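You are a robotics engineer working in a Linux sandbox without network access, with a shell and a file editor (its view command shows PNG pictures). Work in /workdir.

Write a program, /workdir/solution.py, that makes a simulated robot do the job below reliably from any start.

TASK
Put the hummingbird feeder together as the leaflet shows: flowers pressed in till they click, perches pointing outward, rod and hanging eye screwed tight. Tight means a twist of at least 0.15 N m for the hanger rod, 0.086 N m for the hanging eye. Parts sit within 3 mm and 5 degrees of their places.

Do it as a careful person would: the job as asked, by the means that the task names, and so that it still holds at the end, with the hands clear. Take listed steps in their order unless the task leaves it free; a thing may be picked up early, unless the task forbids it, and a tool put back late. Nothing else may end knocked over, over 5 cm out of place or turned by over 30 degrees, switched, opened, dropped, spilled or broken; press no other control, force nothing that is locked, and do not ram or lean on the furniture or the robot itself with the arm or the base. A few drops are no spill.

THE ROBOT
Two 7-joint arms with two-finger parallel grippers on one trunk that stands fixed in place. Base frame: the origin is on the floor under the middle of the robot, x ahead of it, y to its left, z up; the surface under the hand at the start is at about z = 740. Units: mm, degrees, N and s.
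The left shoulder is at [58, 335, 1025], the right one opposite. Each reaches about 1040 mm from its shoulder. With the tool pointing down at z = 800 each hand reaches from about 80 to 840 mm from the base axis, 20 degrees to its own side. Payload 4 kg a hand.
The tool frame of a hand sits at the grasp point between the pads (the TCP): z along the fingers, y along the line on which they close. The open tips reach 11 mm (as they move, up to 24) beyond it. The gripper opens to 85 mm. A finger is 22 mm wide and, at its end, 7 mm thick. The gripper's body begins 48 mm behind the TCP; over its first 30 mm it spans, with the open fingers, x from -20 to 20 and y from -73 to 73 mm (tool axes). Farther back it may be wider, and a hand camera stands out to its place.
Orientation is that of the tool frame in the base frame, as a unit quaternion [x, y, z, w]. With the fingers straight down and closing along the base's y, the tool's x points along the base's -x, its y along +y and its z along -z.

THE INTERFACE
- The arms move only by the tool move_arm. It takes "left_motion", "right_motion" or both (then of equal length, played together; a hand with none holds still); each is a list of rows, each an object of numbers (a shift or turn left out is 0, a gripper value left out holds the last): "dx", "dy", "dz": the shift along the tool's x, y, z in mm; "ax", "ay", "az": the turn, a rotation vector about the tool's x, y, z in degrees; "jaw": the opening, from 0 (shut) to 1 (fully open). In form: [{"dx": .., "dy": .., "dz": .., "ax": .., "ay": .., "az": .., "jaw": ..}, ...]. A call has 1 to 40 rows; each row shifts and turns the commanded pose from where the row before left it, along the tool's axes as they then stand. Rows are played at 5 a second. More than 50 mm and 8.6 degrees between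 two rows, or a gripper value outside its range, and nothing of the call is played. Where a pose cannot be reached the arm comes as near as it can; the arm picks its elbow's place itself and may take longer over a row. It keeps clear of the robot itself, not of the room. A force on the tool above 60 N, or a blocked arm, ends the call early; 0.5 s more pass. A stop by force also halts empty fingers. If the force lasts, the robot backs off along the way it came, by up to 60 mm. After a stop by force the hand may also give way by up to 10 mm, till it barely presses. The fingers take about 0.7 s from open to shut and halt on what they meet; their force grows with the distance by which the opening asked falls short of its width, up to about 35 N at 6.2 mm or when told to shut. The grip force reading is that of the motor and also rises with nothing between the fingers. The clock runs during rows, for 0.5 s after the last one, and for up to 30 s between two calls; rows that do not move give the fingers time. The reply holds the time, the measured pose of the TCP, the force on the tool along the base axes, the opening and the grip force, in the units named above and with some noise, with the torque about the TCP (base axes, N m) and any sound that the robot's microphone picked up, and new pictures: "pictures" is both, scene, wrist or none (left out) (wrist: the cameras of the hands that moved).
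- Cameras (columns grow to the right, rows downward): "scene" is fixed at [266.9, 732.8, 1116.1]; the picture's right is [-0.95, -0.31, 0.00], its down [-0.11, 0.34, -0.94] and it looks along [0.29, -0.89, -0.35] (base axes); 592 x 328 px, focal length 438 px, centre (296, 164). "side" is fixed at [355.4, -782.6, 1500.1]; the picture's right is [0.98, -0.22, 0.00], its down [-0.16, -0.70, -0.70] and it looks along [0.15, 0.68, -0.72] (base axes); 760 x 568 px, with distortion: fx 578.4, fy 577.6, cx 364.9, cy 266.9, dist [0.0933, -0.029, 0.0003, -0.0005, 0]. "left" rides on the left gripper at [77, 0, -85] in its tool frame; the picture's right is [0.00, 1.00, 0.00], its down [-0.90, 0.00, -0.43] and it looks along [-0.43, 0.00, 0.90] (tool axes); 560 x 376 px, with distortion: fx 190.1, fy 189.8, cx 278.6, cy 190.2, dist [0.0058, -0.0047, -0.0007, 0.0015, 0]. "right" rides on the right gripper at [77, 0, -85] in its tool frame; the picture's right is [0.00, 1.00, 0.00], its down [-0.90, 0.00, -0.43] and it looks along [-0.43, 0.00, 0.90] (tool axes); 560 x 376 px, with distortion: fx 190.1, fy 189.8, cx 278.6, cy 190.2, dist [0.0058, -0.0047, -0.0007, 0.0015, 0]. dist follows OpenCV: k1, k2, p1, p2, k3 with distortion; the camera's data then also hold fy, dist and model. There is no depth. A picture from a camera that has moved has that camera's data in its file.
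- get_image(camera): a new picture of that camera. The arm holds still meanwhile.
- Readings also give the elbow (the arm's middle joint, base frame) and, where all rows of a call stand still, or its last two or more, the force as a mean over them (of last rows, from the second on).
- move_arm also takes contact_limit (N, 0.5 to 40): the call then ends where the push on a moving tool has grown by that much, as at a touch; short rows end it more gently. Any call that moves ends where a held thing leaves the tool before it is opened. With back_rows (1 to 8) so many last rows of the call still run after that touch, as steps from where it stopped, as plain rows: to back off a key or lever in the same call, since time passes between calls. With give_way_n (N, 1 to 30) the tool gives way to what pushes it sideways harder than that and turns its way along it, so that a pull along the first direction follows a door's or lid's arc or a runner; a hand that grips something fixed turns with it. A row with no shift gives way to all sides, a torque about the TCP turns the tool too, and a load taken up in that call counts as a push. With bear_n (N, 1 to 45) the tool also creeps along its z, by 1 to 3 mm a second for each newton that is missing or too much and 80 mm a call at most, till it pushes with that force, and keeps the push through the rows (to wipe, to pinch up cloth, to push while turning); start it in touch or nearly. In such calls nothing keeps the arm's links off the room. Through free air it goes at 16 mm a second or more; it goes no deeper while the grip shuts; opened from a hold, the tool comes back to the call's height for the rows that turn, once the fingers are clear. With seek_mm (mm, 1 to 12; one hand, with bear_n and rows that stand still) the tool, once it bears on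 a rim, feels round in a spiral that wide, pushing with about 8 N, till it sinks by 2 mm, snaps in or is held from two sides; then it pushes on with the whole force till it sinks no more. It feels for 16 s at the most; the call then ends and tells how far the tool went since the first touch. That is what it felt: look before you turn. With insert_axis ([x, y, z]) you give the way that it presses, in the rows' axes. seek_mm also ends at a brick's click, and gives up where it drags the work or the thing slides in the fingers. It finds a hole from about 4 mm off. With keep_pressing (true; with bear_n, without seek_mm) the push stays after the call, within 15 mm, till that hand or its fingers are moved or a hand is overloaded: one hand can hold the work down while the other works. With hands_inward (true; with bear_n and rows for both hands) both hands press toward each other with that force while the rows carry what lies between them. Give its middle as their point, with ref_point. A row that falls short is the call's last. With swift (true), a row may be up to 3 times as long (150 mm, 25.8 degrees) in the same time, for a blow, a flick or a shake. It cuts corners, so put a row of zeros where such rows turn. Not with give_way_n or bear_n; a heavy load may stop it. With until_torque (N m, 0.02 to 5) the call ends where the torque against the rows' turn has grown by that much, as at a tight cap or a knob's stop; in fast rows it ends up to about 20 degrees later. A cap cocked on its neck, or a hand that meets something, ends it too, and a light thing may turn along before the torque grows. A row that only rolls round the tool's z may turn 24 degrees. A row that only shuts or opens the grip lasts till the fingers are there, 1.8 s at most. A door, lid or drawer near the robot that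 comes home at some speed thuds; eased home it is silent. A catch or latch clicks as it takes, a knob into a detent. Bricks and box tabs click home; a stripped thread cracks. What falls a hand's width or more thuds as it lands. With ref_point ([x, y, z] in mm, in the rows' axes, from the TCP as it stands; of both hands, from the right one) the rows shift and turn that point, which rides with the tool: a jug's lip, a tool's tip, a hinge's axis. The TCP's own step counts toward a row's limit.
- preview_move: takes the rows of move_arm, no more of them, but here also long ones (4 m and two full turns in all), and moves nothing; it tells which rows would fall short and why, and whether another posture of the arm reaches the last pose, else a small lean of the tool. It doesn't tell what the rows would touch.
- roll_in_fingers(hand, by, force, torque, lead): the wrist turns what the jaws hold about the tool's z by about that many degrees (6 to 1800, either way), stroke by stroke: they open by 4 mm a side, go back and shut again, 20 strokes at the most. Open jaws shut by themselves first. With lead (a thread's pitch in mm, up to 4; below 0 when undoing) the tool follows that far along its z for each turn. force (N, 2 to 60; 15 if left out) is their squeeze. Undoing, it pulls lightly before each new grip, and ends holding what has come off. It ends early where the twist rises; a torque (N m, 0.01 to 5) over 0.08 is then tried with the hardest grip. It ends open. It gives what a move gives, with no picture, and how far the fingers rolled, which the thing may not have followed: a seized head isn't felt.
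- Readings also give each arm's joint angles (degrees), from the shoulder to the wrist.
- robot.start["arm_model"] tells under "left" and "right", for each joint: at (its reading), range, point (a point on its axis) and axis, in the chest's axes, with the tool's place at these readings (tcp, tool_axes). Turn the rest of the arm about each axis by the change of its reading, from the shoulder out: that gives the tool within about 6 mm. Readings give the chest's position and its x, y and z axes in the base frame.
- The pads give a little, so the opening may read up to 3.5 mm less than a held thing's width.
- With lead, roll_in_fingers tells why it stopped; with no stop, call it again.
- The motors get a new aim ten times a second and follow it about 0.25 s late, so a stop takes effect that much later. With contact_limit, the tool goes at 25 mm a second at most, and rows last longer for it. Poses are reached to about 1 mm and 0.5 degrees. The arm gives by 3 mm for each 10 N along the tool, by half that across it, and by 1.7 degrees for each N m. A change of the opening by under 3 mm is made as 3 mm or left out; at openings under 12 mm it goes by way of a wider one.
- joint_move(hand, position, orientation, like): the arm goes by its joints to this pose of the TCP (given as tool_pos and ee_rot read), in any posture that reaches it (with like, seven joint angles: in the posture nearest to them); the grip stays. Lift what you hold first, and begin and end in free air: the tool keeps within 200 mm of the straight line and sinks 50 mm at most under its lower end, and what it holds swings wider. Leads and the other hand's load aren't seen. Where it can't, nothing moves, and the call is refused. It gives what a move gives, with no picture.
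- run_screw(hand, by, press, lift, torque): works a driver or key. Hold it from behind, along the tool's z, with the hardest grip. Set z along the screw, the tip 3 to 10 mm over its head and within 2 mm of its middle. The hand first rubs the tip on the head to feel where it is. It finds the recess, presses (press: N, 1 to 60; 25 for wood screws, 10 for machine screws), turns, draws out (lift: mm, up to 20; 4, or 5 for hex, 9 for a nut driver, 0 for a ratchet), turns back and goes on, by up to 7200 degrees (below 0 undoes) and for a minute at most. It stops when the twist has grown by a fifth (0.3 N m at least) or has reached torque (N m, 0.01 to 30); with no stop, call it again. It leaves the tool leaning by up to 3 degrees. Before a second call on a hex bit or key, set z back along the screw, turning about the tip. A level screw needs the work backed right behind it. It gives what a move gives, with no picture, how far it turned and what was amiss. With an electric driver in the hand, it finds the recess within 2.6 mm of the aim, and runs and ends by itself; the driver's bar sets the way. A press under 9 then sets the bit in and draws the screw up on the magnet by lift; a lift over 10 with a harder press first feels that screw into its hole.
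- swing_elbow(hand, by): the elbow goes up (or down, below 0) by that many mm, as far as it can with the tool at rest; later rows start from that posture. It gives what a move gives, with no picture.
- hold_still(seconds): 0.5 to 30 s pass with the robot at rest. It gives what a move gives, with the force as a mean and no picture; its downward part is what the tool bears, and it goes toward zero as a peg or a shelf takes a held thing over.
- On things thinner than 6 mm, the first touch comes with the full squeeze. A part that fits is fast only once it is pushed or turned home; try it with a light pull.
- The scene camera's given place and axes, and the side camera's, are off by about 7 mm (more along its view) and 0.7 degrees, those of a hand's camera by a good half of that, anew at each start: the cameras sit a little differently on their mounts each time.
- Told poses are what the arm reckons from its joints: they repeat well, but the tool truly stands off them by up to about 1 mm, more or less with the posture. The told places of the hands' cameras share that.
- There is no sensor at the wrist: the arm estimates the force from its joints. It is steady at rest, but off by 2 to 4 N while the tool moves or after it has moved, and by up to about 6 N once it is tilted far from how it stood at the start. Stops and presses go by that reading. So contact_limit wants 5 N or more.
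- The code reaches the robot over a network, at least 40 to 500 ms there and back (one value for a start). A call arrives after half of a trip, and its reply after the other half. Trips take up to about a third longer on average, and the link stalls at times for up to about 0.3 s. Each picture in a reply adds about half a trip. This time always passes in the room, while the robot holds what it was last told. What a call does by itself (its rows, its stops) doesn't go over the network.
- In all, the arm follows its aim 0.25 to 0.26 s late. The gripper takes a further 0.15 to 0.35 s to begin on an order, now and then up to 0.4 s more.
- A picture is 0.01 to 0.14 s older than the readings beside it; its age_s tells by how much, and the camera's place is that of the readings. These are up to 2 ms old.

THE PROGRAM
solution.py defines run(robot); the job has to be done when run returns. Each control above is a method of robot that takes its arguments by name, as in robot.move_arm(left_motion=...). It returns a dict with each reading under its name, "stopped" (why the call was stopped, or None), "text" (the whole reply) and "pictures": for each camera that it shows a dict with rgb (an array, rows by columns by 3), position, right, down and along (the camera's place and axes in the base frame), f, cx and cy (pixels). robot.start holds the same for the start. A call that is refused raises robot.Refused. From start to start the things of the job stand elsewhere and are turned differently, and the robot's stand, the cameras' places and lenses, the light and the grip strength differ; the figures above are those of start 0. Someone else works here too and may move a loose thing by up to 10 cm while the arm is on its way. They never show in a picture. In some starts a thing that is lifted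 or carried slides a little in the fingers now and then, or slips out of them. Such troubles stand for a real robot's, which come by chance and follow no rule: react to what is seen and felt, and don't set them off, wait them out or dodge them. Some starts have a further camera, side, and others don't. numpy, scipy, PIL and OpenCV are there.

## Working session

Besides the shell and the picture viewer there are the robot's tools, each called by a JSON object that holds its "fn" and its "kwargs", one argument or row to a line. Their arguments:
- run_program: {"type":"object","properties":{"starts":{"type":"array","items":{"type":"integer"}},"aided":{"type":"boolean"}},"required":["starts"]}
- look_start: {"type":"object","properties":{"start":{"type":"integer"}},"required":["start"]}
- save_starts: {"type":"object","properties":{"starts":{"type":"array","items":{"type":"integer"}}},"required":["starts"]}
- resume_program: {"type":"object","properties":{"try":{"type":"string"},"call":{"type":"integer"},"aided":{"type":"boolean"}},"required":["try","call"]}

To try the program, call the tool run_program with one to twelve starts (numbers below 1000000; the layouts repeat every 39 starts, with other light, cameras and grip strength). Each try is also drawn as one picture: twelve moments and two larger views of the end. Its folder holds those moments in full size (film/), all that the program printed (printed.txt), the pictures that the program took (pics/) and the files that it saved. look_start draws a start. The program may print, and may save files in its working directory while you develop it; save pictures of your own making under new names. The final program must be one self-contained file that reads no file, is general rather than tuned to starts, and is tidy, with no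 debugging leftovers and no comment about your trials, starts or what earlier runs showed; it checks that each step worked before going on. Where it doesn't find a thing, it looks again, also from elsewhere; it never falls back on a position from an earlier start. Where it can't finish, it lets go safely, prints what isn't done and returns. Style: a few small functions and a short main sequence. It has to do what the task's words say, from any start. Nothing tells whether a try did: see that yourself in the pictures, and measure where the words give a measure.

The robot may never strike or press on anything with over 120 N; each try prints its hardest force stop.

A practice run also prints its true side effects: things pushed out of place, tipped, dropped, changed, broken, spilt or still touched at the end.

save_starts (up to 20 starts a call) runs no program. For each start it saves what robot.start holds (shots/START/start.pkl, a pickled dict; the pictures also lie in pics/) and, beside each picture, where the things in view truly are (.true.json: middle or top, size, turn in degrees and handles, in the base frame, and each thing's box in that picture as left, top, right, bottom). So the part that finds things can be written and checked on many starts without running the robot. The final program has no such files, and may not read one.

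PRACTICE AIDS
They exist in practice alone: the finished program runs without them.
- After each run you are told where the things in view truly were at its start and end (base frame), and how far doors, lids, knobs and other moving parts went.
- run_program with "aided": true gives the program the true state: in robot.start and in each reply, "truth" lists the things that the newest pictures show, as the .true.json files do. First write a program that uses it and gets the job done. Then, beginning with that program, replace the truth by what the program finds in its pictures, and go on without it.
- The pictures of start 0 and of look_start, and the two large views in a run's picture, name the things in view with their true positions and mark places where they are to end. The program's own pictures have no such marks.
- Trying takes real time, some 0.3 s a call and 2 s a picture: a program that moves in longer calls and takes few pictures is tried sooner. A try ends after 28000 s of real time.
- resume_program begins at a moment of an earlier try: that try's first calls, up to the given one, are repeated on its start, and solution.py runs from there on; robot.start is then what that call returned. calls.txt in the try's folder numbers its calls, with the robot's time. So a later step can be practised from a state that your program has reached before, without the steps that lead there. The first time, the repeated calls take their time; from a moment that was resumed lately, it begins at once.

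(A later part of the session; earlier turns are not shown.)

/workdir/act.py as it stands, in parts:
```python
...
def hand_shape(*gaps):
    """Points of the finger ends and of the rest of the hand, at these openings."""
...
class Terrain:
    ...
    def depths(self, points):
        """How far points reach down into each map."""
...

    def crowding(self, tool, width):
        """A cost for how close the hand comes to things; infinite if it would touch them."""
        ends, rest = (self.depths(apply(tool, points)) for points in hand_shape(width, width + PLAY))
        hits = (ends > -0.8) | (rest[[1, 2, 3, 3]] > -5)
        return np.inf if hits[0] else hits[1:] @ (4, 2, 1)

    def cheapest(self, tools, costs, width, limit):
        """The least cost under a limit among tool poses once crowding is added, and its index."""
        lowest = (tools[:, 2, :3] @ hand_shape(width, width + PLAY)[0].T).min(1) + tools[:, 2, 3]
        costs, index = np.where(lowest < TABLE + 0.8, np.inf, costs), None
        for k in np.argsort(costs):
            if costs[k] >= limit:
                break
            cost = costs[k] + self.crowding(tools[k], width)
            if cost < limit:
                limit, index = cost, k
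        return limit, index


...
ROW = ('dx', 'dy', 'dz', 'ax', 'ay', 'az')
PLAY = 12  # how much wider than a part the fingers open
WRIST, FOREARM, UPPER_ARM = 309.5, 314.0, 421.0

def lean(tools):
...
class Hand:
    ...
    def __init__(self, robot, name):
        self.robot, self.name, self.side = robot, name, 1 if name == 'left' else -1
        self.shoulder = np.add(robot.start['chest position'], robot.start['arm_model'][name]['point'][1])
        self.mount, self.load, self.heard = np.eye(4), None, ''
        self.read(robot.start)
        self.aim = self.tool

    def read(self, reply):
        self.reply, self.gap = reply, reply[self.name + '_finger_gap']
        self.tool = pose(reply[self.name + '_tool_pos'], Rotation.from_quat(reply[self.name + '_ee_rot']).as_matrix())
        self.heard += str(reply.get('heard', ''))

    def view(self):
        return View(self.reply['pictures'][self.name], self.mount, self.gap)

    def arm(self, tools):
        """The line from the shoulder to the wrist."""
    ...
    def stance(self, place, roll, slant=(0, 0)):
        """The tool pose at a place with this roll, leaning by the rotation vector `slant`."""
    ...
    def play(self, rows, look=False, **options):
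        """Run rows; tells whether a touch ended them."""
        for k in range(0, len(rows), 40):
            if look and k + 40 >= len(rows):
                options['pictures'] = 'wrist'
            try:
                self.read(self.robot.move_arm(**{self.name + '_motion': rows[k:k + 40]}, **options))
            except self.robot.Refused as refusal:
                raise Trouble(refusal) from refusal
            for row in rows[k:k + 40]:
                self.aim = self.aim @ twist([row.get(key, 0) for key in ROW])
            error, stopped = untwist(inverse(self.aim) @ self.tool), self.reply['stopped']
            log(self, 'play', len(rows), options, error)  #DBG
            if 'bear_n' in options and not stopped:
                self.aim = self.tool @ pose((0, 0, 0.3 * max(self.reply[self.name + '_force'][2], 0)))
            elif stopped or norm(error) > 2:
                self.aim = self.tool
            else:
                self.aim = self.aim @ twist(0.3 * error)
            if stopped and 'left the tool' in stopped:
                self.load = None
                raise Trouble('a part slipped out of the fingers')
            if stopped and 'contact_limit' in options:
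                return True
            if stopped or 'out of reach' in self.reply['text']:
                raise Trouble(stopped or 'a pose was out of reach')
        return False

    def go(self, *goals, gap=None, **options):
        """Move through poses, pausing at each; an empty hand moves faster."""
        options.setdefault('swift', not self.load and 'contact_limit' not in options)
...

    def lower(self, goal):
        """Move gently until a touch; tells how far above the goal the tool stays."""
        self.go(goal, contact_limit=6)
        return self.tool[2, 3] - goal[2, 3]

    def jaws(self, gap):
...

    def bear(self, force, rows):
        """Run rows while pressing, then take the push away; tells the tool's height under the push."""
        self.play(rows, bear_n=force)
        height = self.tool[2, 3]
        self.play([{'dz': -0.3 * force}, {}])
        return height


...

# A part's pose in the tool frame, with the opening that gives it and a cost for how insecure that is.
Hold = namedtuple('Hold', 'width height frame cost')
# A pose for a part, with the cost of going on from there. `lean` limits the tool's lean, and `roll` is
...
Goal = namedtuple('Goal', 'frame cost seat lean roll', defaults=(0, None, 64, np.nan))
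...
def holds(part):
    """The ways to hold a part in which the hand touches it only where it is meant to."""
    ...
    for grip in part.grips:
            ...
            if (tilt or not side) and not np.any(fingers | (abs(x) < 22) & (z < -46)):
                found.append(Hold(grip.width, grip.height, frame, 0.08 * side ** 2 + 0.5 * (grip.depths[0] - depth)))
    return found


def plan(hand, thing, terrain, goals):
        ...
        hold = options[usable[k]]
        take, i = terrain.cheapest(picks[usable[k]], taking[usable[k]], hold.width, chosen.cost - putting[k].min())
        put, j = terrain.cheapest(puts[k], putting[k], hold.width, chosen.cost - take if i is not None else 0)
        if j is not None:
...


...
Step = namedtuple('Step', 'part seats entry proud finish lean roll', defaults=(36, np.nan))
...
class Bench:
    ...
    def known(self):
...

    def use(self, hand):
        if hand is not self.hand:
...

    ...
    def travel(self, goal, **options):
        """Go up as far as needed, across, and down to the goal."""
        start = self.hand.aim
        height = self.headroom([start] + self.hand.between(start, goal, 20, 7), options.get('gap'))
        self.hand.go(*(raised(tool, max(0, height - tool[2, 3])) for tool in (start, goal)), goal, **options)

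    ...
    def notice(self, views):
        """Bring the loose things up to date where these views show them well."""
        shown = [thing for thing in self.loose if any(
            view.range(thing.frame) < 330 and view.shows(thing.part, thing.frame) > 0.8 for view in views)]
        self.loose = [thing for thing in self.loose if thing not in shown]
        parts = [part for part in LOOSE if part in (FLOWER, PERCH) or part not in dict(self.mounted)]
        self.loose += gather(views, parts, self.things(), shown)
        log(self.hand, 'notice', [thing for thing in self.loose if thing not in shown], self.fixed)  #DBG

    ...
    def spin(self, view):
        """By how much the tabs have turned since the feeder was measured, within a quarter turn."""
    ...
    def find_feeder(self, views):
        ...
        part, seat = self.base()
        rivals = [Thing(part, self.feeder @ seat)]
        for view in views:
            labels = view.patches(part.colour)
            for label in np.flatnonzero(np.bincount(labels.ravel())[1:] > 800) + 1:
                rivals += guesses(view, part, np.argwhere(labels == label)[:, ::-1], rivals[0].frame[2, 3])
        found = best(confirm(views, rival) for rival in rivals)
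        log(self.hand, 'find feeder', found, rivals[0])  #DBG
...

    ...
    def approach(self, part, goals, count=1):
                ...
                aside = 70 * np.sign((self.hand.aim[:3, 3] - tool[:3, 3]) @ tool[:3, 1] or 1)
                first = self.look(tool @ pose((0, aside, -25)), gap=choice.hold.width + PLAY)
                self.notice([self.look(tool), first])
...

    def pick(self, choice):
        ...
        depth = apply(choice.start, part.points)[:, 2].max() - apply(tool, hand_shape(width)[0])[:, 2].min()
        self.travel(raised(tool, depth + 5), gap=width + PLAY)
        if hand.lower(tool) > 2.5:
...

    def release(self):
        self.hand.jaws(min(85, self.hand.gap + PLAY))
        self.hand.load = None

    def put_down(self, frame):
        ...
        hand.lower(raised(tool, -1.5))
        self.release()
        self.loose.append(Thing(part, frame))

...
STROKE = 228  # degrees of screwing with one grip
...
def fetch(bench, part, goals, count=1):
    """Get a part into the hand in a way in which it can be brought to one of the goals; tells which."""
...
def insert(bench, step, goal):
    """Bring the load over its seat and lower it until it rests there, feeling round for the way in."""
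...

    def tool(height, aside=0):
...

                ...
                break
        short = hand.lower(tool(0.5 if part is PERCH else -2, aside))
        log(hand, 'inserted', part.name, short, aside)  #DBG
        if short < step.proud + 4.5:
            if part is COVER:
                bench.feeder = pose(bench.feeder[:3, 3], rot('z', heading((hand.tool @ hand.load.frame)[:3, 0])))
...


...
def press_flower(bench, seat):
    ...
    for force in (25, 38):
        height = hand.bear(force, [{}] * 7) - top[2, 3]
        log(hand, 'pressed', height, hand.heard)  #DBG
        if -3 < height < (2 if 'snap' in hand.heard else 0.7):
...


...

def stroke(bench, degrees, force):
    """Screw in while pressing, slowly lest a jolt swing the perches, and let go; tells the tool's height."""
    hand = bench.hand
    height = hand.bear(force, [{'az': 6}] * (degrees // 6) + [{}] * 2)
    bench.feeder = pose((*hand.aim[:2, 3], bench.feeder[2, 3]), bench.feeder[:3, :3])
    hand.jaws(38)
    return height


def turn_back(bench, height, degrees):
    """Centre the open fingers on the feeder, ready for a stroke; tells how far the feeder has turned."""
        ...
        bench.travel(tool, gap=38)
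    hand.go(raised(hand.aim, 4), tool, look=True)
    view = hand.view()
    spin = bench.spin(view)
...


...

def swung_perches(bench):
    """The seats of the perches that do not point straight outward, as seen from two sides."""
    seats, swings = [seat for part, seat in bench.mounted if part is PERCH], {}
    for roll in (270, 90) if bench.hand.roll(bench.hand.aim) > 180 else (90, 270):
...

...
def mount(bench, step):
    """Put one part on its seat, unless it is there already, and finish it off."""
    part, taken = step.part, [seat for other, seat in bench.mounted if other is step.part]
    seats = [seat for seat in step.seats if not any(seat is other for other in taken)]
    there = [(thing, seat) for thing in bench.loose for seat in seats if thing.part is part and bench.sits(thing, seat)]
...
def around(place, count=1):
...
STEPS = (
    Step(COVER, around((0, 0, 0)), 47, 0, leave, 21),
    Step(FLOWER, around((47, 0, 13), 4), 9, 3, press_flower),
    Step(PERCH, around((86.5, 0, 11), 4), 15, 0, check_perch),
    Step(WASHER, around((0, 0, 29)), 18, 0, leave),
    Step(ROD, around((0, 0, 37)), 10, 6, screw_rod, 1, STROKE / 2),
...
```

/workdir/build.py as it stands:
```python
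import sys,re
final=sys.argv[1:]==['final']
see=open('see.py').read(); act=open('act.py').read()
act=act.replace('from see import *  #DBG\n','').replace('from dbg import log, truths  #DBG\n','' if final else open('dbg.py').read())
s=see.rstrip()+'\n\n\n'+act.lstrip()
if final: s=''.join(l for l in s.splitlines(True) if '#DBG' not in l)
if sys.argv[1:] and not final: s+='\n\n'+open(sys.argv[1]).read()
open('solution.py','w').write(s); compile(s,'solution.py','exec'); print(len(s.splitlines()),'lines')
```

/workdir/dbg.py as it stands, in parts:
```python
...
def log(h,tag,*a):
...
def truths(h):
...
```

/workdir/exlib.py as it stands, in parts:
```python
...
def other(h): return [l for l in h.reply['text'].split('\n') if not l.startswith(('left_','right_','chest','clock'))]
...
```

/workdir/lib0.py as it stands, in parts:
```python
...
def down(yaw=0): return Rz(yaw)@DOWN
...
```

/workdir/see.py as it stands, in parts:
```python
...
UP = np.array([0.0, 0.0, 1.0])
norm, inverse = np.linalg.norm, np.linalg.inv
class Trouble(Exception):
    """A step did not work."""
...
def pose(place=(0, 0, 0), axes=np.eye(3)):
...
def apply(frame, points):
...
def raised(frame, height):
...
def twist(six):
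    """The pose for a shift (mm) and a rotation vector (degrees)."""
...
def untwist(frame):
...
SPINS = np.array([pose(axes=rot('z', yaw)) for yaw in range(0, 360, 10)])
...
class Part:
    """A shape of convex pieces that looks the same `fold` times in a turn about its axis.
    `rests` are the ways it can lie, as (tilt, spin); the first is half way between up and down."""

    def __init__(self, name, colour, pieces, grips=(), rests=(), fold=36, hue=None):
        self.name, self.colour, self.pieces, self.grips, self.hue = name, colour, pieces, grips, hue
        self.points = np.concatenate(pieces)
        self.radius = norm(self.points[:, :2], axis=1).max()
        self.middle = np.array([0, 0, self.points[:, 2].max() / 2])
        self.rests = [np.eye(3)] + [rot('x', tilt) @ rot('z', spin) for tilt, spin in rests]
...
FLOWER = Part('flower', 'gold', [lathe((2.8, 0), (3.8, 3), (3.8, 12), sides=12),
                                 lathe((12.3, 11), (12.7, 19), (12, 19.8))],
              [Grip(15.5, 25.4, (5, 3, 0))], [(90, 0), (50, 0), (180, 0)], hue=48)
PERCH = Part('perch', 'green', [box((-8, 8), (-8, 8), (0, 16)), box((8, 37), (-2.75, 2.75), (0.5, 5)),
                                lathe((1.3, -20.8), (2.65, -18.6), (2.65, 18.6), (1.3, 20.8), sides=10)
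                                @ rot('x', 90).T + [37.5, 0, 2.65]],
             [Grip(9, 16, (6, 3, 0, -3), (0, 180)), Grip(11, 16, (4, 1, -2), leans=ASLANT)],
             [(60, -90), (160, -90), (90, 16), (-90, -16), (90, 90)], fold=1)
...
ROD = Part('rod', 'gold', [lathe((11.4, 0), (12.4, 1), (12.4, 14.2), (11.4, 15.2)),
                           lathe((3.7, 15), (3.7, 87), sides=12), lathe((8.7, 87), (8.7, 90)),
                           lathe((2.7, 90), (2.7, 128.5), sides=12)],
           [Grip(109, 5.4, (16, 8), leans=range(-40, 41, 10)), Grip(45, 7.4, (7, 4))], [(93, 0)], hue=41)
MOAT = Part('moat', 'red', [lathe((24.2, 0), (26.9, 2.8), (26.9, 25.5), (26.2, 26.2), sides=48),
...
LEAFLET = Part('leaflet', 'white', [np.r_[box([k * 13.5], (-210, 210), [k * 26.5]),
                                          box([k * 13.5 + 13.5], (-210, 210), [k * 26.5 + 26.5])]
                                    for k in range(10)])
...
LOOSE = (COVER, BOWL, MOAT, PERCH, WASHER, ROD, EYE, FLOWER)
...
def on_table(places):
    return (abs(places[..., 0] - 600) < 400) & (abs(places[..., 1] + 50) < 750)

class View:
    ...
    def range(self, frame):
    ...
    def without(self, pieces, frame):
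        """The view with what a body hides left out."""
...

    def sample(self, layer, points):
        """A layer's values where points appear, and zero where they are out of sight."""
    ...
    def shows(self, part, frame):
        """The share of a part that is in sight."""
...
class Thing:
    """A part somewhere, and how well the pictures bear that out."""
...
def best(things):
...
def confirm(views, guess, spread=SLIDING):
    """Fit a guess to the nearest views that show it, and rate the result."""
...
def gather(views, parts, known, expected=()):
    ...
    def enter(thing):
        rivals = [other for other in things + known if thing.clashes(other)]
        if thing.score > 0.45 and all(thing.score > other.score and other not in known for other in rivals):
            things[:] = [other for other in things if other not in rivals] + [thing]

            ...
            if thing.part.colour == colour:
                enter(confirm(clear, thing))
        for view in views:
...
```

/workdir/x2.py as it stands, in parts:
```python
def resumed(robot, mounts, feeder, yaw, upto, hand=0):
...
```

```bash
cd /workdir && awk -F'[][|]' '$2>474 && $2<510' runs/020_start11/log.txt | sed 's/  */ /g' | cut -c1-200; echo; awk -F'[][|]' '$2>400 && $2<425' runs/020_start13/log.txt | sed 's/  */ /g' | cut -c1-200
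```

```text
[475.1|873] l play 40 {'bear_n': 14} [-0.7 -1.4 0.79 0.38 0.1 -0.34] p=[ 339.3 -178.1 891.4] roll=66 gap=17.7 F=[1.9, 0.4, 14.4] Tz=-0.06 q7=111.2 TRUE cover [339.0, -178.0, 784.0] y81.0 t0 perch [0.0
[476.3|876] l play 2 {} [ 0.01 -0.1 -0.22 -0.11 -0. 0. ] p=[ 339.3 -178.2 891.5] roll=66 gap=17.7 F=[0.9, -0.9, 8.3] Tz=-0.03 q7=111.1 
[478.4|880] l play 1 {} [ 0.1 0.04 -0.15 -0.08 -0. 0. ] p=[ 339.2 -178.1 891.5] roll=66 gap=38.5 F=[-1.2, -0.5, 0.3] Tz=-0.01 q7=111.1 
[478.4|880] l rod 4.90
[483.8|889] l play 19 {'swift': True, 'pictures': 'wrist'} [ 0.63 -1.86 6.5 0.05 0.41 0.22] p=[ 338.2 -176.5 891.9] roll=294 gap=38.5 F=[-0.3, 0.0, -0.7] Tz=-0.04 q7=-86.0 
[483.8|890] l refit [-1.59 -0.34 0. 0. 0. 1.66] 1.00 [ 337.68 -178.18] -8.64 TRUE cover [339.0, -178.0, 783.0] y81.0 t0 perch [0.0, 1.0, 0.0, 1.0] rod[339.0, -178.0, 876.0]y167.0
[485.6|891] l play 3 {'swift': True} [-0.45 0.25 -0.6 -0. -0. -0. ] p=[ 337.6 -178.7 897. ] roll=294 gap=38.5 F=[-0.6, 1.2, -1.2] Tz=-0.1 q7=-86.5 
[487.0|894] l play 3 {'contact_limit': 6, 'swift': False} [-0.57 0.01 -9.5 -0. -0. -0. ] p=[ 337.3 -178.7 892. ] roll=294 gap=38.5 F=[-0.4, 0.9, 1.5] Tz=0.04 q7=-86.4 stopped in row 1 (left hand): the
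[488.7|897] l play 1 {} [ 0.09 0.44 -0.1 -0.1 -0.05 -0. ] p=[ 337.7 -178.9 892.1] roll=294 gap=17.2 F=[1.0, 0.2, 1.5] Tz=0.01 q7=-86.4 
[497.6|916] l play 40 {'bear_n': 14} [-3.4 -1.11 0.64 0.54 0.26 -0.01] p=[ 340.9 -179.6 891.4] roll=66 gap=17.7 F=[3.1, 2.7, 14.9] Tz=-0.07 q7=111.5 TRUE cover [340.0, -180.0, 783.0] y80.0 t0 perch [0
[498.9|918] l play 2 {} [ 0.4 0.03 -0.47 -0.33 -0.36 -0.11] p=[ 340.5 -179.6 891.6] roll=66 gap=17.2 F=[3.4, 1.1, 8.0] Tz=-0.08 q7=111.0 
[500.8|921] l play 1 {} [ 0.28 0.02 -0.33 -0.12 -0.25 -0.08] p=[ 340.5 -179.6 891.6] roll=66 gap=38.0 F=[0.5, 0.1, -0.5] Tz=-0.06 q7=111.0 
[500.8|921] l rod 4.90
[505.9|928] l play 19 {'swift': True, 'pictures': 'wrist'} [-1.37 -2.96 6.4 0.21 0.36 0.28] p=[ 337.6 -178.9 892. ] roll=294 gap=38.0 F=[0.3, -0.3, -0.2] Tz=0.08 q7=-78.1 
[505.9|929] l refit [-3.01 0.28 0. 0. 0. 1.57] 1.00 [ 337.87 -178.77] -9.07 TRUE cover [339.0, -179.0, 783.0] y81.0 t0 perch [0.0, 0.0, 0.0, 0.0] rod[340.0, -179.0, 875.0]y96.0
[507.8|930] l play 3 {'swift': True} [-0.33 -0.21 0.2 0.05 -0.1 0.15] p=[ 337.5 -178.9 896.2] roll=294 gap=38.0 F=[1.2, 0.3, -1.4] Tz=0.0 q7=-78.3 
[509.2|932] l play 3 {'contact_limit': 6, 'swift': False} [-0.48 -0.35 -9.3 0.04 -0.07 0.11] p=[ 337.3 -179. 891.8] roll=294 gap=38.0 F=[1.6, -0.3, 0.5] Tz=0.23 q7=-78.1 stopped in row 1 (left hand): 

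[401.2|857] l play 19 {'swift': True, 'pictures': 'wrist'} [ 0.38 -0.27 0.7 -0.16 0.17 0.29] p=[342.5 180.6 912.8] roll=294 gap=38.1 F=[-0.4, 0.7, -1.3] Tz=-0.01 q7=-55.4 
[401.2|857] l refit [0.88 0.03 0. 0. 0. 2.45] 1.00 [343.32 180.86] 49.01 TRUE cover [343.0, 180.0, 783.0] y49.0 t0 perch [0.0, 0.0, 0.0, 0.0] rod[343.0, 180.0, 876.0]y124.0
[402.6|858] l play 3 {'swift': True} [ 0.46 0.14 1. -0.02 0.2 0.29] p=[343.5 181.3 910.5] roll=294 gap=38.1 F=[-0.3, 0.1, -0.6] Tz=-0.13 q7=-55.0 
[404.4|861] l play 3 {'contact_limit': 6, 'swift': False} [ 0.06 -0.01 -9.3 -0.1 0.06 0.2 ] p=[343.3 180.9 891.8] roll=294 gap=38.1 F=[0.3, 1.5, -0.4] Tz=-0.03 q7=-53.5 stopped in row 1 (left hand): t
[405.8|863] l play 1 {} [ 0.01 0.1 -0.1 -0.08 0.08 0. ] p=[343.4 180.9 891.9] roll=294 gap=17.2 F=[0.9, 2.0, -1.4] Tz=0.01 q7=-53.5 
[414.4|882] l play 40 {'bear_n': 14} [ 0.69 -0.36 0.43 -0.05 0.48 -0.53] p=[343. 180.2 891.4] roll=66 gap=17.2 F=[-3.0, -1.3, 12.8] Tz=-0.14 q7=125.8 TRUE cover [343.0, 180.0, 783.0] y49.0 t0 perch [0
[415.4|884] l play 2 {} [ 0.14 0.48 0.26 -0. -0. 0.15] p=[342.6 180.5 891.5] roll=66 gap=17.2 F=[-2.8, -2.7, 4.3] Tz=-0.16 q7=125.8 
[417.1|887] l play 1 {} [ 0.08 0.2 0.08 -0. -0. 0.1 ] p=[342.7 180.4 891.6] roll=66 gap=38.1 F=[-0.7, -1.0, -1.6] Tz=-0.17 q7=125.6 
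[417.1|887] l rod 4.90
[422.0|893] l play 19 {'swift': True, 'pictures': 'wrist'} [ 1.23 0.22 2.5 -0.65 0.03 0.16] p=[343.2 181.5 895.9] roll=294 gap=38.1 F=[1.3, -1.8, -0.3] Tz=-0.13 q7=-57.1 
[422.0|893] l refit [1.28 0.78 0. 0. 0. 3.86] 1.00 [343.23 181.75] 48.87 TRUE cover [343.0, 180.0, 783.0] y49.0 t0 perch [0.0, 0.0, 0.0, 0.0] rod[343.0, 181.0, 875.0]y-104.0
[423.4|895] l play 3 {'swift': True} [-0.47 -0.19 -0. 0. -0. 0. ] p=[343. 181.3 896.4] roll=294 gap=38.1 F=[1.2, -1.4, -1.0] Tz=-0.17 q7=-57.1 
[424.6|897] l play 3 {'contact_limit': 6, 'swift': False} [-0.54 0.22 -9. 0.08 0.08 0. ] p=[343.3 181.2 891.5] roll=294 gap=38.1 F=[0.4, -1.9, -0.5] Tz=-0.1 q7=-56.7 stopped in row 1 (left hand): the 
```

```bash
cd /workdir && cat runs/020_*/log.txt | grep -h inserted | awk '{a[$4]=a[$4]" "$5} END{for(k in a) print k":"a[k]}'; cat runs/020_*/log.txt | grep -h 'pressed' | awk '{printf "%s%s ",$4,$5}'; echo; for s in 4 11 12 13 14 15 17; do echo "start $s: $(python lv.py 020_start$s 0 2000 ' eye -?[0-9]' | awk '{printf "%s ",$4}')"; done; cat dry.py | head -60
```

```text
moat: 2.10 2.40 1.90 2.30 2.30 2.20 2.10
rod: 8.10 12.60 8.10 8.20 7.50 8.40 8.00 8.50 8.20
flower: 3.20 3.20 3.60 3.40 3.30 3.70 3.60 3.70 3.30 3.50 3.80 3.60 3.60 3.20 3.50 3.80 3.80 3.20 3.70 3.70 3.50 3.40 3.60 3.60 3.90 3.50 3.00 10.41 10.91 10.71 4.91 3.60 3.30 3.20 3.30
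washer: 2.10 1.70 5.60 18.50 5.50 1.60 1.70 1.70 2.10 18.50 19.60 18.00 1.90 1.80
perch: 0.10 0.00 1.00 0.00 -0.10 -0.30 -0.10 -0.10 -0.30 -0.30 0.30 -0.10 0.30 -0.10 -0.10 2.90 0.00 0.40 0.00 0.10 0.00 -0.40 -0.00 -0.00 -0.20 -0.40 -0.30 -0.30 -0.30 0.10 0.20 -0.10
cover: 0.50 1.60 1.90 1.80 2.40 1.90 1.70 1.70
eye: 5.00 4.80 4.80 4.90 4.90 5.10 4.80
-0.78snap -0.68snap -0.88snap -0.68snap -0.88snap -0.88snap -1.18snap -1.08snap -0.88snap -0.58snap -0.78snap -0.98snap -0.88snap -0.58snap -0.68snap -0.58snap -1.58snap -1.78snap -1.58snap -1.88snap -1.08snap -1.68snap -1.68snap -1.58snap -0.78snap -0.38snap -0.28snap -0.88snap -0.38snap -0.28snap -0.48snap -0.18snap 
start 4: eye -2 2 -2 -3 2 1 -15 -37 
start 11: eye -4 -2 1 -5 -2 -2 -2 -42 
start 12: eye 1 3 2 -3 2 -3 -10 -37 
start 13: eye -2 1 -2 -3 -2 2 -18 -41 
start 14: eye -2 2 -1 -1 -1 2 -7 -38 
start 15: eye -2 -3 -3 1 -1 0 -2 -42 
start 17: eye -2 2 -3 -1 -3 -3 -6 -43 
import sys,pickle,time,types,tab,numpy as np
import act,dbg
from act import *
RK=pickle.load(open('v/racks.pkl','rb'))
RK[19]=pose((595,-280,740),rot('z',90)); RK[21]=pose((545,-280,740),rot('z',90)); RK[34]=pose((545,-330,740),rot('z',90))
NM={p.name:p for p in LOOSE}
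def world(s):
    L=None;T=[]
    for t in tab.truth(s):
        n=t['name'].split()[-1]; c=np.array(t['centre']); y=t['yaw']
        if n not in NM: L=pose((c[0],c[1],740),rot('z',y+90))@pose((-96,0,0)); continue
        p=NM[n]
        if p is PERCH: f=pose((c[0],c[1],740),rot('z',y))@pose((-16,0,0))
        elif t['tilt']>5: f=p.lying(rot('z',y)@rot('x',t['tilt']),c,746 if s==18 and p is FLOWER else 740)
        else: f=pose((c[0],c[1],740),rot('z',y+45*(p is COVER)))
        T.append(Thing(p,f))
    if L is None: L=pose((RK[s][0,3]+340,RK[s][1,3]+350,740))
    import os
    if os.environ.get('TOPPLE'):
        g=np.random.default_rng(s); done=set()
        for k,t in enumerate(T):
            if len(t.part.rests)>1 and t.part not in done:
                done.add(t.part); r=t.part.rests[g.integers(1,len(t.part.rests))]; T[k]=Thing(t.part,t.part.lying(rot('z',g.uniform(0,360))@r,t.middle))
    return [Thing(LEAFLET,L),Thing(RACK,RK[s])],T
class Robot:
    class Refused(Exception): pass
rows=0;out=[];worst=0
def play(h,rs,look=False,**o):
    global rows,worst
    rows+=len(rs)+2.5+6*look
    for r in rs:
        v=np.array([r.get(k,0) for k in ROW]); m=3 if o.get('swift') else 1
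        if 'az' in r and len(r)==1: pass
        elif norm(v[:3])>50*m or norm(v[3:])>8.6*m: out.append(f'ROW{v.round()}')
        h.aim=h.tool=h.aim@twist(v)
        if 'jaw' in r: h.gap=r['jaw']*85
        if not -10<h.roll(h.aim)<348 or norm(h.arm(h.aim))>731: out.append(f'REACH{h.roll(h.aim):.0f},{norm(h.arm(h.aim)):.0f}')
    worst=max(worst,h.tool[2,3]) if h.load else worst
    if h.gap==0 and not h.load and B.cur: h.gap=B.cur.hold.width
    h.heard='snap'
Hand.play=play; Hand.view=lambda h:None
Bench.notice=Bench.refit=lambda *a:0
def search(b): raise SystemError('no plan')
Bench.search=search
pk=Bench.pick
def pick(b,c):
    b.cur=c; pk(b,c); b.cur=None
    if c.cost-c.goal.cost>9 or c.goal.seat is None and c.thing.part not in(BOWL,) or V: out.append(f"{c.thing.part.name}{c.hand.name[0].upper()}:{c.cost-c.goal.cost:.0f}/l{lean(c.start@inverse(c.hold.frame)):.0f}w{c.hold.width:.0f}{'' if c.goal.seat is not None else 'G%.0f'%angle(c.goal.frame[:3,2],UP)}")
Bench.pick=pick
def lg(h,tag,*a):
    if tag=='site': out.append(f'site{max(a[1],a[3]):.0f}')
act.log=lg
V=len(sys.argv)<4 and len(sys.argv)>1
for s in map(int,sys.argv[1:] or range(39)):
    r=Robot(); r.start=pickle.load(open(f'shots/{s}/start.pkl','rb')); B=Bench(r); B.cur=None; rows=0; out=[]; worst=0; t=time.time()
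    B.fixed,B.loose=world(s); B.edge=int(RK[s][0,3]-305); B.hand=B.hands[1]
    try:
        st=STEPS[0]._replace(part=BOWL); B.sweep(); r0=rows; site_bowl(B)
        for st in STEPS:
            if st.part in(PERCH,ROD,EYE,FLOWER): st=st._replace(finish=leave)
```

```bash
cd /workdir && cp see.py v/see_v3.py && cp act.py v/act_v3.py && python - <<'E'
import re
s=open('see.py').read(); a=open('act.py').read()
def rep(t,old,new,n=1):
    assert t.count(old)==n,(t.count(old),old)
    return t.replace(old,new)
# --- play per part
s=rep(s,'''    `rests` are the ways it can lie, as (tilt, spin); the first is half way between up and down."""

    def __init__(self, name, colour, pieces, grips=(), rests=(), fold=36, hue=None):
        self.name, self.colour, self.pieces, self.grips, self.hue = name, colour, pieces, grips, hue
''','''    `rests` are the ways it can lie, as (tilt, spin); the first is half way between up and down.
    `play` is how much wider than a grip the fingers open to pass it."""

    def __init__(self, name, colour, pieces, grips=(), rests=(), fold=36, hue=None, play=12):
        self.name, self.colour, self.pieces, self.grips = name, colour, pieces, grips
        self.hue, self.play = hue, play
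''')
s=rep(s,"[(93, 0)], hue=41)","[(93, 0)], hue=41, play=26)")
s=rep(s,"(abs(places[..., 0] - 600) < 400) & (abs(places[..., 1] + 50) < 750)","(abs(places[..., 0] - 590) < 400) & (abs(places[..., 1] + 60) < 690)")
s=rep(s,'''    def sample(self, layer, points):''','''    def past(self, things, place):
        """The view with those pieces of things left out that may hide a place."""
        eye, pieces = self.frame[:3, 3], [apply(thing.frame, piece) for thing in things for piece in thing.part.pieces]
        front = [piece for piece in pieces
                 if piece[:, 2].max() > place[2] and norm(piece - eye, axis=1).min() < norm(place - eye)]
        return self.without(front, pose()) if front else self

    def sample(self, layer, points):''')
s=rep(s,"enter(confirm(clear, thing))","enter(confirm([view.past(known, thing.middle) for view in clear], thing))")
s=rep(s,"        if thing.score > 0.45 and all(thing.score > other.score and other not in known for other in rivals):\n",
"        if thing.score > 0.45 and on_table(thing.middle) and all(\n                thing.score > other.score and other not in known for other in rivals):\n")
a=rep(a,'''    def crowding(self, tool, width):
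        """A cost for how close the hand comes to things; infinite if it would touch them."""
        ends, rest = (self.depths(apply(tool, points)) for points in hand_shape(width, width + PLAY))''','''    def crowding(self, tool, hold):
        """A cost for how close the hand comes to things; infinite if it would touch them."""
        ends, rest = (self.depths(apply(tool, points)) for points in hand_shape(hold.width, hold.gap))''')
a=rep(a,"def cheapest(self, tools, costs, width, limit):","def cheapest(self, tools, costs, hold, limit):")
a=rep(a,"hand_shape(width, width + PLAY)[0].T","hand_shape(hold.width, hold.gap)[0].T")
a=rep(a,"self.crowding(tools[k], width)","self.crowding(tools[k], hold)")
a=rep(a,"PLAY = 12  # how much wider than a part the fingers open\n","")
a=rep(a,"""# A part's pose in the tool frame, with the opening that gives it and a cost for how insecure that is.
Hold = namedtuple('Hold', 'width height frame cost')""","""# A part's pose in the tool frame, with the openings on it and clear of it, and a cost for how insecure that is.
Hold = namedtuple('Hold', 'width gap height frame cost')""")
a=rep(a,"""                found.append(Hold(grip.width, grip.height, frame, 0.08 * side ** 2 + 0.5 * (grip.depths[0] - depth)))""",
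"""                cost = 0.08 * side ** 2 + 0.5 * (grip.depths[0] - depth)
                found.append(Hold(grip.width, grip.width + part.play, grip.height, frame, cost))""")
a=rep(a,"taking[usable[k]], hold.width,","taking[usable[k]], hold,")
a=rep(a,"putting[k], hold.width,","putting[k], hold,")
a=rep(a,"gap=choice.hold.width + PLAY)","gap=choice.hold.gap)")
a=rep(a,"gap=width + PLAY)","gap=choice.hold.gap)")
a=rep(a,'''    def release(self):
        self.hand.jaws(min(85, self.hand.gap + PLAY))''','''    def release(self, play=12):
        self.hand.jaws(min(85, self.hand.gap + play))''')
a=rep(a,'''        self.release()
        self.loose.append(Thing(part, frame))''','''        self.release(part.play)
        self.loose.append(Thing(part, frame))''')
# --- elbow
a=rep(a,'''    def lower(self, goal):''','''    def raise_elbow(self):
        """Swing the elbow back up where leaning grasps have let it sink."""
        axis, elbow = self.arm(self.tool) / norm(self.arm(self.tool)), self.reply[self.name + '_elbow'] - self.shoulder
        out = elbow - axis * (elbow @ axis)
        sag = norm(out) * norm(axis[:2]) - out[2]
        log(self, 'sag', sag, self.reply[self.name + '_joint angles'])  #DBG
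        if sag > 110 and lean(self.tool) < 15:
            with suppress(self.robot.Refused):
                self.read(self.robot.swing_elbow(hand=self.name, by=float(sag - 20)))
                log(self, 'swung', self.reply['text'][:300], untwist(inverse(self.aim) @ self.tool))  #DBG

    def lower(self, goal):''')
a=rep(a,'''        start = self.hand.aim
        height =''','''        self.hand.raise_elbow()
        start = self.hand.aim
        height =''')
# --- bear
a=rep(a,'''    def bear(self, force, rows):
        """Run rows while pressing, then take the push away; tells the tool's height under the push."""
        self.play(rows, bear_n=force)
        height = self.tool[2, 3]
        self.play([{'dz': -0.3 * force}, {}])
        return height
''','''    def lift_off(self, force, gap):
        """Take a push away, open the fingers and rise clear, however far the arm had given."""
        self.play([{'dz': -0.3 * force}, {}])
        self.jaws(gap)
        self.go(raised(self.aim, 6 + force / 2))
''')
# --- notice
a=rep(a,'''        shown = [thing for thing in self.loose if any(
            view.range(thing.frame) < 330 and view.shows(thing.part, thing.frame) > 0.8 for view in views)]
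        self.loose = [thing for thing in self.loose if thing not in shown]
        parts = [part for part in LOOSE if part in (FLOWER, PERCH) or part not in dict(self.mounted)]
''','''        shown = [thing for thing in self.loose if any(
            view.past(self.known(), thing.middle).shows(thing.part, thing.frame) > 0.8
            for view in views if view.range(thing.frame) < 330)]
        self.loose = [thing for thing in self.loose if thing not in shown]
        parts = [part for part in LOOSE if len(self.taken(part)) < (4 if part in (FLOWER, PERCH) else 1)]
''')
a=rep(a,'''    def use(self, hand):''','''    def taken(self, part):
        """The seats that hold a part of this kind."""
        return [seat for other, seat in self.mounted if other is part]

    def use(self, hand):''')
a=rep(a,"seats, swings = [seat for part, seat in bench.mounted if part is PERCH], {}","seats, swings = bench.taken(PERCH), {}")
a=rep(a,'''    part, taken = step.part, [seat for other, seat in bench.mounted if other is step.part]
    seats = [seat for seat in step.seats if not any(seat is other for other in taken)]''','''    part = step.part
    seats = [seat for seat in step.seats if not any(seat is other for other in bench.taken(part))]''')
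a=rep(a,'''        rivals = [Thing(part, self.feeder @ seat)]
        for view in views:''','''        rivals = [Thing(part, self.feeder @ seat)]
        views = [view.without(LEAFLET.pieces, self.fixed[0].frame) for view in views]
        for view in views:''')
a=rep(a,"best(confirm(views, rival) for rival in rivals)","best(confirm(views, rival) for rival in rivals if on_table(rival.middle))")
# --- insert
a=rep(a,'''        short = hand.lower(tool(0.5 if part is PERCH else -2, aside))
        log(hand, 'inserted', part.name, short, aside)  #DBG
        if short < step.proud + 4.5:
''','''        hand.lower(tool(0.5 if part is PERCH else -4, aside))
        height = (hand.tool - tool(0))[2, 3]
        log(hand, 'inserted', part.name, height, aside)  #DBG
        if height < -2.8:
            break
        if height < step.proud + 2.5:
''')
a=rep(a,"Step(PERCH, around((86.5, 0, 11), 4), 15, 0, check_perch)","Step(PERCH, around((86.5, 0, 11), 4), 15, 2, check_perch)")
a=rep(a,'''        height = hand.bear(force, [{}] * 7) - top[2, 3]
''','''        hand.play([{}] * 7, bear_n=force)
        height = (hand.tool - top)[2, 3]
        hand.go(raised(top, 6 + force / 4))
''')
a=rep(a,'''    height = hand.bear(force, [{'az': 6}] * (degrees // 6) + [{}] * 2)
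    bench.feeder = pose((*hand.aim[:2, 3], bench.feeder[2, 3]), bench.feeder[:3, :3])
    hand.jaws(38)
    return height
''','''    hand.play([{'az': 6}] * (degrees // 6) + [{}] * 2, bear_n=force)
    place = hand.tool[:3, 3]
    bench.feeder = pose((*place[:2], bench.feeder[2, 3]), bench.feeder[:3, :3])
    hand.lift_off(force, 38)
    return place[2]
''')
a=rep(a,"    hand.go(raised(hand.aim, 4), tool, look=True)\n","    hand.go(tool, look=True)\n")
open('see.py','w').write(s); open('act.py','w').write(a)
E
grep -n 'PLAY' act.py; cat > x3.py <<'E'
def run(robot):
    b=resumed(robot,(np.zeros(6),np.zeros(6)),(435.9,2.9),30.8,4); h=b.hand
    b.hands[0].mount=twist(np.array(MOUNT))
    b.loose=[Thing(ROD,pose((413,244,740)))]
    log(h,'start',h.reply['left_elbow'],h.reply['left_joint angles'])
    step=STEPS[4]; seat=step.seats[0]
    goal=fetch(b,ROD,[Goal(b.feeder@seat@s,0,seat,step.lean,step.roll) for s in SPINS])
    insert(b,step,goal); b.mounted.append((ROD,seat))
    h.play([{'az':6}]*8+[{}],bear_n=9)
    for k in range(4): h.play([{'az':6}]*7+[{}],look=True)
    h.lift_off(9,38)
    palm=seat[2,3]+80.5
    for mode in range(3):
        turn_back(b,palm+12,STROKE); h.lower(pose(apply(b.feeder,UP*(palm-4)),h.aim[:3,:3])); h.jaws(0)
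        for k in range(5):
            if mode==0: h.play([{'az':6}]*7+[{}],look=True,bear_n=9)
            if mode==1: h.play([{'az':6}]*7+[{}],look=True,bear_n=9,keep_pressing=True)
            if mode==2: h.play([{'az':6}]*7+[{}],look=True,**({'bear_n':9} if k==0 else {}))
        h.lift_off(9,38)
E
grep -h 'mount' runs/020_start10/log.txt
```

```text
[17.3|102] l mount [-0.22  2.23 -5.54 -0.07 -0.05 -0.18]
[32.1|123] r mount [ 0.08 -0.46  6.37 -0.02 -0.2  -0.1 ]
```

```bash
cd /workdir && cat xlib.py | head -9 > x3f.py && echo 'MOUNT=[-0.22,2.23,-5.54,-0.07,-0.05,-0.18]' >> x3f.py && cat x3.py >> x3f.py && python build.py x3f.py
```

```text
1418 lines
```

{"fn": "resume_program", "kwargs": {
  "try": "020_start10",
  "call": 180,
  "aided": true
}}

```text
start 10: the program crashed; ended at 436 s after 12 calls; force stops 0; side effects: hf rod is still touched; picture: runs/021_start10/film.png
truly, at the start (base frame, mm): nectar bowl middle [511.0, -29.0, 778.0], turned 87.0 degrees; feeder cover middle [566.0, 250.0, 754.0], turned -65.0 degrees; green perch middle [760.0, 96.0, 748.0], turned 146.0 degrees; green perch middle [451.0, -343.0, 748.0], turned 90.0 degrees; green perch middle [651.0, -309.0, 748.0], turned 83.0 degrees; green perch middle [485.0, -428.0, 748.0], turned -137.0 degrees; sealing washer middle [562.0, 78.0, 744.0], turned 118.0 degrees; ant moat middle [754.0, 439.0, 755.0], turned -52.0 degrees; feeder flower middle [481.0, -149.0, 750.0], turned 168.0 degrees; feeder flower middle [622.0, -108.0, 750.0], turned -119.0 degrees; feeder flower middle [723.0, -447.0, 750.0], turned -44.0 degrees; feeder flower middle [722.0, -75.0, 750.0], turned 72.0 degrees; hanger rod middle [826.0, 315.0, 804.0], turned -64.0 degrees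; hanging eye middle [677.0, 107.0, 752.0], turned 62.0 degrees
truly, at the end (base frame, mm): nectar bowl middle [434.0, 2.0, 779.0], turned 99.0 degrees; feeder cover middle [435.0, 2.0, 784.0], turned -105.0 degrees; green perch middle [346.0, -48.0, 789.0], turned -149.0 degrees; green perch middle [524.0, 54.0, 788.0], turned 30.0 degrees; green perch middle [383.0, 92.0, 788.0], turned 119.0 degrees; green perch middle [486.0, -87.0, 789.0], turned -60.0 degrees; sealing washer middle [434.0, 3.0, 802.0], turned 99.0 degrees; ant moat middle [754.0, 439.0, 755.0], turned -52.0 degrees; feeder flower middle [394.0, -21.0, 793.0], turned 164.0 degrees; feeder flower middle [411.0, 43.0, 792.0], turned -96.0 degrees; feeder flower middle [458.0, -38.0, 793.0], turned 0.0 degrees; feeder flower middle [476.0, 26.0, 792.0], turned 60.0 degrees; hanger rod middle [435.0, 3.0, 876.0], turned 47.0 degrees; hanging eye middle [677.0, 107.0, 752.0], turned 62.0 degrees
Traceback (most recent call last):
  File "solution.py", line 1409, in run
    for k in range(4): h.play([{'az':6}]*7+[{}],look=True)
                       ~~~~~~^^^^^^^^^^^^^^^^^^^^^^^^^^^^^
  File "solution.py", line 771, in play
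    raise Trouble(stopped or 'a pose was out of reach')
<run_path>.Trouble: a pose was out of reach
```

```bash
cd /workdir; sed 's/  */ /g' runs/021_start10/log.txt | cut -c1-330
```

```text
[409.1|671] l start [297.00; 112.10; 1295.00] [43.70; 50.20; -17.90; 126.50; -105.10; -64.90; 0.60]
[409.1|671] l plan cost 0.5 left rod[413. 244. 740.] y0 t0 s1.00 w5.4 hc0.0 lean 0 roll 284 -> [436. 3. 806.] t0 seat
[409.1|671] l sag 10.40 [43.70; 50.20; -17.90; 126.50; -105.10; -64.90; 0.60]
[412.0|676] l play 9 {'swift': True, 'pictures': 'wrist'} [ 0.02 -0.1 -0.4 0.08 -0.08 0.08] p=[342.9 205.3 956.3] roll=294 gap=31.2 F=[0.0, 2.2, 0.9] Tz=-0.09 q7=56.8 
[412.0|676] l sag 2.91 [-14.90; 10.50; -43.90; 116.40; -171.50; -56.40; 56.80]
[413.7|680] l play 4 {'swift': True, 'pictures': 'wrist'} [ 0.32 -0.1 -0. 0.24 -0.08 -0.4 ] p=[412.9 205.6 930.9] roll=290 gap=31.2 F=[-2.3, 2.4, 0.1] Tz=0.01 q7=53.1 
[413.7|681] l notice [moat[ 967.2 -241.5 766.9] y-29 t90 s0.55; rod[413.3 244.7 740. ] y3 t0 s0.87; eye[658.3 119.9 751.7] y62 t90 s0.77] []
[413.7|681] l plan cost 1.0 left rod[413.3 244.7 740. ] y3 t0 s0.87 w5.4 hc0.0 lean 0 roll 287 -> [436. 3. 806.] t0 seat
[413.7|681] l sag 9.89 [-11.20; 21.90; -40.20; 108.60; -163.30; -55.60; 53.10]
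[416.7|686] l play 5 {'swift': True} [-0.36 -0.24 -0.02 0. 0. -0. ] p=[413.1 244.3 898.1] roll=287 gap=31.2 F=[-1.2, 2.0, -0.2] Tz=0.06 q7=54.1 
[419.4|690] l play 3 {'contact_limit': 6, 'swift': False} [-0.06 -0.33 -0.52 -0. -0. -0. ] p=[413. 244.6 858.1] roll=287 gap=31.2 F=[-2.6, 2.3, 1.7] Tz=0.26 q7=50.0 
[420.8|692] l play 1 {} [-0.04 -0.13 -0.46 -0. -0. -0. ] p=[413.1 244.6 858.2] roll=287 gap=5.7 F=[-2.4, 2.3, 1.9] Tz=0.27 q7=50.0 
[420.8|692] l sag 12.33 [-12.60; 27.80; -35.30; 116.90; -156.40; -42.20; 50.00]
[423.9|698] l play 12 {'swift': False, 'pictures': 'wrist'} [-0.07 -0.06 0. -0.09 -0.07 0.02] p=[435.8 2.8 952.1] roll=292 gap=5.7 F=[-1.2, 1.0, -0.5] Tz=0.0 q7=47.5 TRUTH [([435.0, 1.0, 898.0], -165.0, 0)]
[423.9|698] l refit [-0.07 0.16 0. 0. 0. 0. ] 1.00 [435.76 3.01] 30.80 TRUE cover [435.0, 1.0, 783.0] y31.0 t0 perch [1.0, 1.0, -1.0, 0.0] rod[435.0, 1.0, 898.0]y-165.0
[425.2|700] l play 3 {'swift': False} [ 0.6 0.07 -0.3 -0.19 -0.13 0.02] p=[436. 3.5 937.4] roll=292 gap=5.7 F=[-0.1, 1.9, -1.6] Tz=-0.03 q7=46.9 TRUTH [([436.0, 2.0, 884.0], -165.0, 0)]
[426.6|704] l play 3 {'contact_limit': 6, 'swift': False} [ -0.7 -0.01 -10.1 -0.09 -0.07 0.02] p=[435.5 2.3 930.2] roll=292 gap=5.7 F=[0.5, 1.9, 1.0] Tz=0.0 q7=46.4 stopped in row 1 (left hand): the force on the tool changed by as much as was asked; the commanded pose now li TRUTH [([435.0, 1.0, 876.0], -165.0, 0)]
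[426.6|704] l inserted rod 6.10 [0. 0. 0.]
[429.0|711] l play 9 {'bear_n': 9} [ 0.54 0.77 0.3 -0.05 0.18 0.05] p=[436.3 1.8 929.9] roll=244 gap=5.3 F=[-1.2, -0.3, 7.3] Tz=-0.09 q7=87.0 TRUE cover [435.0, 1.0, 783.0] y31.0 t0 perch [1.0, 1.0, -1.0, 0.0] rod[435.0, 1.0, 876.0]y159.0
[431.2|720] l play 8 {'pictures': 'wrist'} [ 0.04 0.41 -2.09 -0.3 0.14 0.18] p=[436.2 1.4 929.8] roll=202 gap=5.7 F=[-0.8, -0.9, 5.8] Tz=0.1 q7=123.2 
[433.5|730] l play 8 {'pictures': 'wrist'} [-0.2 0.57 -0.1 -0.04 -0.23 0.04] p=[435.6 1.3 929.9] roll=160 gap=5.7 F=[-3.1, -0.4, 7.6] Tz=0.05 q7=160.2 
[435.5|738] l play 8 {'pictures': 'wrist'} [ -0.04 1.27 0.32 -0.16 0.09 -10.22] p=[434.8 1.7 929.5] roll=128 gap=5.7 F=[-2.0, -0.8, 6.8] Tz=0.18 q7=175.3 TEXT left hand out of reach, approached as far as the arm can: row 6 (row 6: joint 6, 7 at its end (1 is at the shoulder); short by 1.0 mm and 4.0 degrees) left joints allow a 
```

```bash
cd /workdir && python - <<'E'
a=open('act.py').read()
def rep(t,old,new,n=1):
    assert t.count(old)==n,(t.count(old),old)
    return t.replace(old,new)
i,j=a.index('    def raise_elbow(self):'),a.index('    def lower(self, goal):')
a=a[:i]+'''    def right_wrist(self):
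        """If a leaning grasp has bent the wrist over to its other side, swing it back high above the table."""
        log(self, 'joints', self.joints, self.reply[self.name + '_elbow'])  #DBG
        if self.joints[5] < 0:
            self.go(raised(self.aim, max(0, 1070 - self.aim[2, 3])))
            tool = self.stance(self.aim[:3, 3], 180)
            self.command(self.robot.joint_move, hand=self.name, position=tool[:3, 3].tolist(), like=self.usual,
                         orientation=Rotation.from_matrix(tool[:3, :3]).as_quat().tolist())
            self.aim = self.tool
            log(self, 'unflipped', self.joints, self.reply['text'][:300])  #DBG

'''+a[j:]
a=rep(a,"self.hand.raise_elbow()","self.hand.right_wrist()")
a=rep(a,'''        self.aim = self.tool

    def read(self, reply):
        self.reply, self.gap = reply, reply[self.name + '_finger_gap']
''','''        self.aim, self.usual = self.tool, [*self.joints[:6], 0]

    def read(self, reply):
        self.reply, self.gap, self.joints = reply, reply[self.name + '_finger_gap'], reply[self.name + '_joint angles']
''')
a=rep(a,'''    def view(self):''','''    def command(self, control, **arguments):
        try:
            self.read(control(**arguments))
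        except self.robot.Refused as refusal:
            raise Trouble(refusal) from refusal

    def view(self):''')
a=rep(a,'''            try:
                self.read(self.robot.move_arm(**{self.name + '_motion': rows[k:k + 40]}, **options))
            except self.robot.Refused as refusal:
                raise Trouble(refusal) from refusal
''','''            self.command(self.robot.move_arm, **{self.name + '_motion': rows[k:k + 40]}, **options)
''')
a=rep(a,'''            if stopped or 'out of reach' in self.reply['text']:
                raise Trouble(stopped or 'a pose was out of reach')
''','''            if stopped or 'out of reach' in self.reply['text']:
                if abs(self.joints[6]) > 170:  # at the end of its roll the arm cannot even rise
                    self.command(self.robot.move_arm, **{self.name + '_motion': [{'az': -self.side * self.joints[6] / 8}]})
                    self.aim = self.tool
                raise Trouble(stopped or 'a pose was out of reach')
''')
i,j=a.index('def stroke(bench'),a.index('def swung_perches')
a=a[:i]+'''def stroke(bench, degrees, force, watch=False):
    """Screw in while pressing, slowly lest a jolt swing the perches, and let go. Tells the tool's height
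    under the push or, if it is to watch, whether it stopped because the whole feeder turned along."""
    hand, rows, spun = bench.hand, [{'az': 6}] * (degrees // 6), False
    hand.play([{}] * 3, bear_n=force)
    for k in range(0, len(rows), 8 if watch else 38):
        hand.play(rows[k:k + (8 if watch else 38)] + [{}], look=watch)
        if watch and abs(bench.spin(hand.view())) > 14:
            spun = True
            break
        log(hand, 'stroke', watch and bench.spin(hand.view()), truths(hand))  #DBG
    place = hand.tool[:3, 3]
    bench.feeder = pose((*place[:2], bench.feeder[2, 3]), bench.feeder[:3, :3])
    hand.lift_off(force, 38)
    return spun if watch else place[2]


'''+a[a.index('def turn_back'):]
open('act.py','w').write(a)
E
cat > x3.py <<'E'
def run(robot):
    b=resumed(robot,(np.zeros(6),np.zeros(6)),(435.9,2.9),30.8,4); h=b.hand
    h.usual=[-16.8, 30.6, -51.4, 84.9, 24.2, 76.1, 0]
    b.hands[0].mount=twist(np.array(MOUNT))
    b.fixed=[Thing(LEAFLET,pose((900,0,740)))]
    b.loose=[Thing(ROD,pose((413,244,740)))]
    step=STEPS[4]; seat=step.seats[0]
    goal=fetch(b,ROD,[Goal(b.feeder@seat@s,0,seat,step.lean,step.roll) for s in SPINS])
    insert(b,step,goal); b.mounted.append((ROD,seat))
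    stroke(b,STROKE,8,True)
    palm=seat[2,3]+80.5
    for mode in range(3):
        turn_back(b,palm+12,STROKE); h.lower(pose(apply(b.feeder,UP*(palm-4)),h.aim[:3,:3])); h.jaws(0)
        log(h,'rod',stroke(b,STROKE,14)-769-palm)
    turn_back(b,palm+12,STROKE)
E
cat xlib.py | head -9 > x3f.py && echo 'MOUNT=[-0.22,2.23,-5.54,-0.07,-0.05,-0.18]' >> x3f.py && cat x3.py >> x3f.py && python build.py x3f.py
```

```text
1427 lines
```

{"fn": "resume_program", "kwargs": {
  "try": "020_start10",
  "call": 180,
  "aided": true
}}

```text
start 10: the program ran to its end; ended at 528 s after 48 calls; force stops 0; side effects: none; picture: runs/022_start10/film.png
truly, at the start (base frame, mm): nectar bowl middle [511.0, -29.0, 778.0], turned 87.0 degrees; feeder cover middle [566.0, 250.0, 754.0], turned -65.0 degrees; green perch middle [760.0, 96.0, 748.0], turned 146.0 degrees; green perch middle [451.0, -343.0, 748.0], turned 90.0 degrees; green perch middle [651.0, -309.0, 748.0], turned 83.0 degrees; green perch middle [485.0, -428.0, 748.0], turned -137.0 degrees; sealing washer middle [562.0, 78.0, 744.0], turned 118.0 degrees; ant moat middle [754.0, 439.0, 755.0], turned -52.0 degrees; feeder flower middle [481.0, -149.0, 750.0], turned 168.0 degrees; feeder flower middle [622.0, -108.0, 750.0], turned -119.0 degrees; feeder flower middle [723.0, -447.0, 750.0], turned -44.0 degrees; feeder flower middle [722.0, -75.0, 750.0], turned 72.0 degrees; hanger rod middle [826.0, 315.0, 804.0], turned -64.0 degrees; hanging eye middle [677.0, 107.0, 752.0], turned 62.0 degrees
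truly, at the end (base frame, mm): nectar bowl middle [437.0, 4.0, 778.0], turned 98.0 degrees; feeder cover middle [438.0, 4.0, 783.0], turned -106.0 degrees; green perch middle [347.0, -45.0, 788.0], turned -150.0 degrees; green perch middle [527.0, 54.0, 788.0], turned 29.0 degrees; green perch middle [388.0, 95.0, 788.0], turned 118.0 degrees; green perch middle [487.0, -86.0, 788.0], turned -61.0 degrees; sealing washer middle [437.0, 5.0, 802.0], turned 98.0 degrees; ant moat middle [754.0, 439.0, 755.0], turned -52.0 degrees; feeder flower middle [396.0, -18.0, 792.0], turned 162.0 degrees; feeder flower middle [415.0, 46.0, 792.0], turned -98.0 degrees; feeder flower middle [460.0, -37.0, 792.0], turned -1.0 degrees; feeder flower middle [479.0, 27.0, 792.0], turned 59.0 degrees; hanger rod middle [437.0, 4.0, 874.0], turned 20.0 degrees; hanging eye middle [677.0, 107.0, 752.0], turned 62.0 degrees
```

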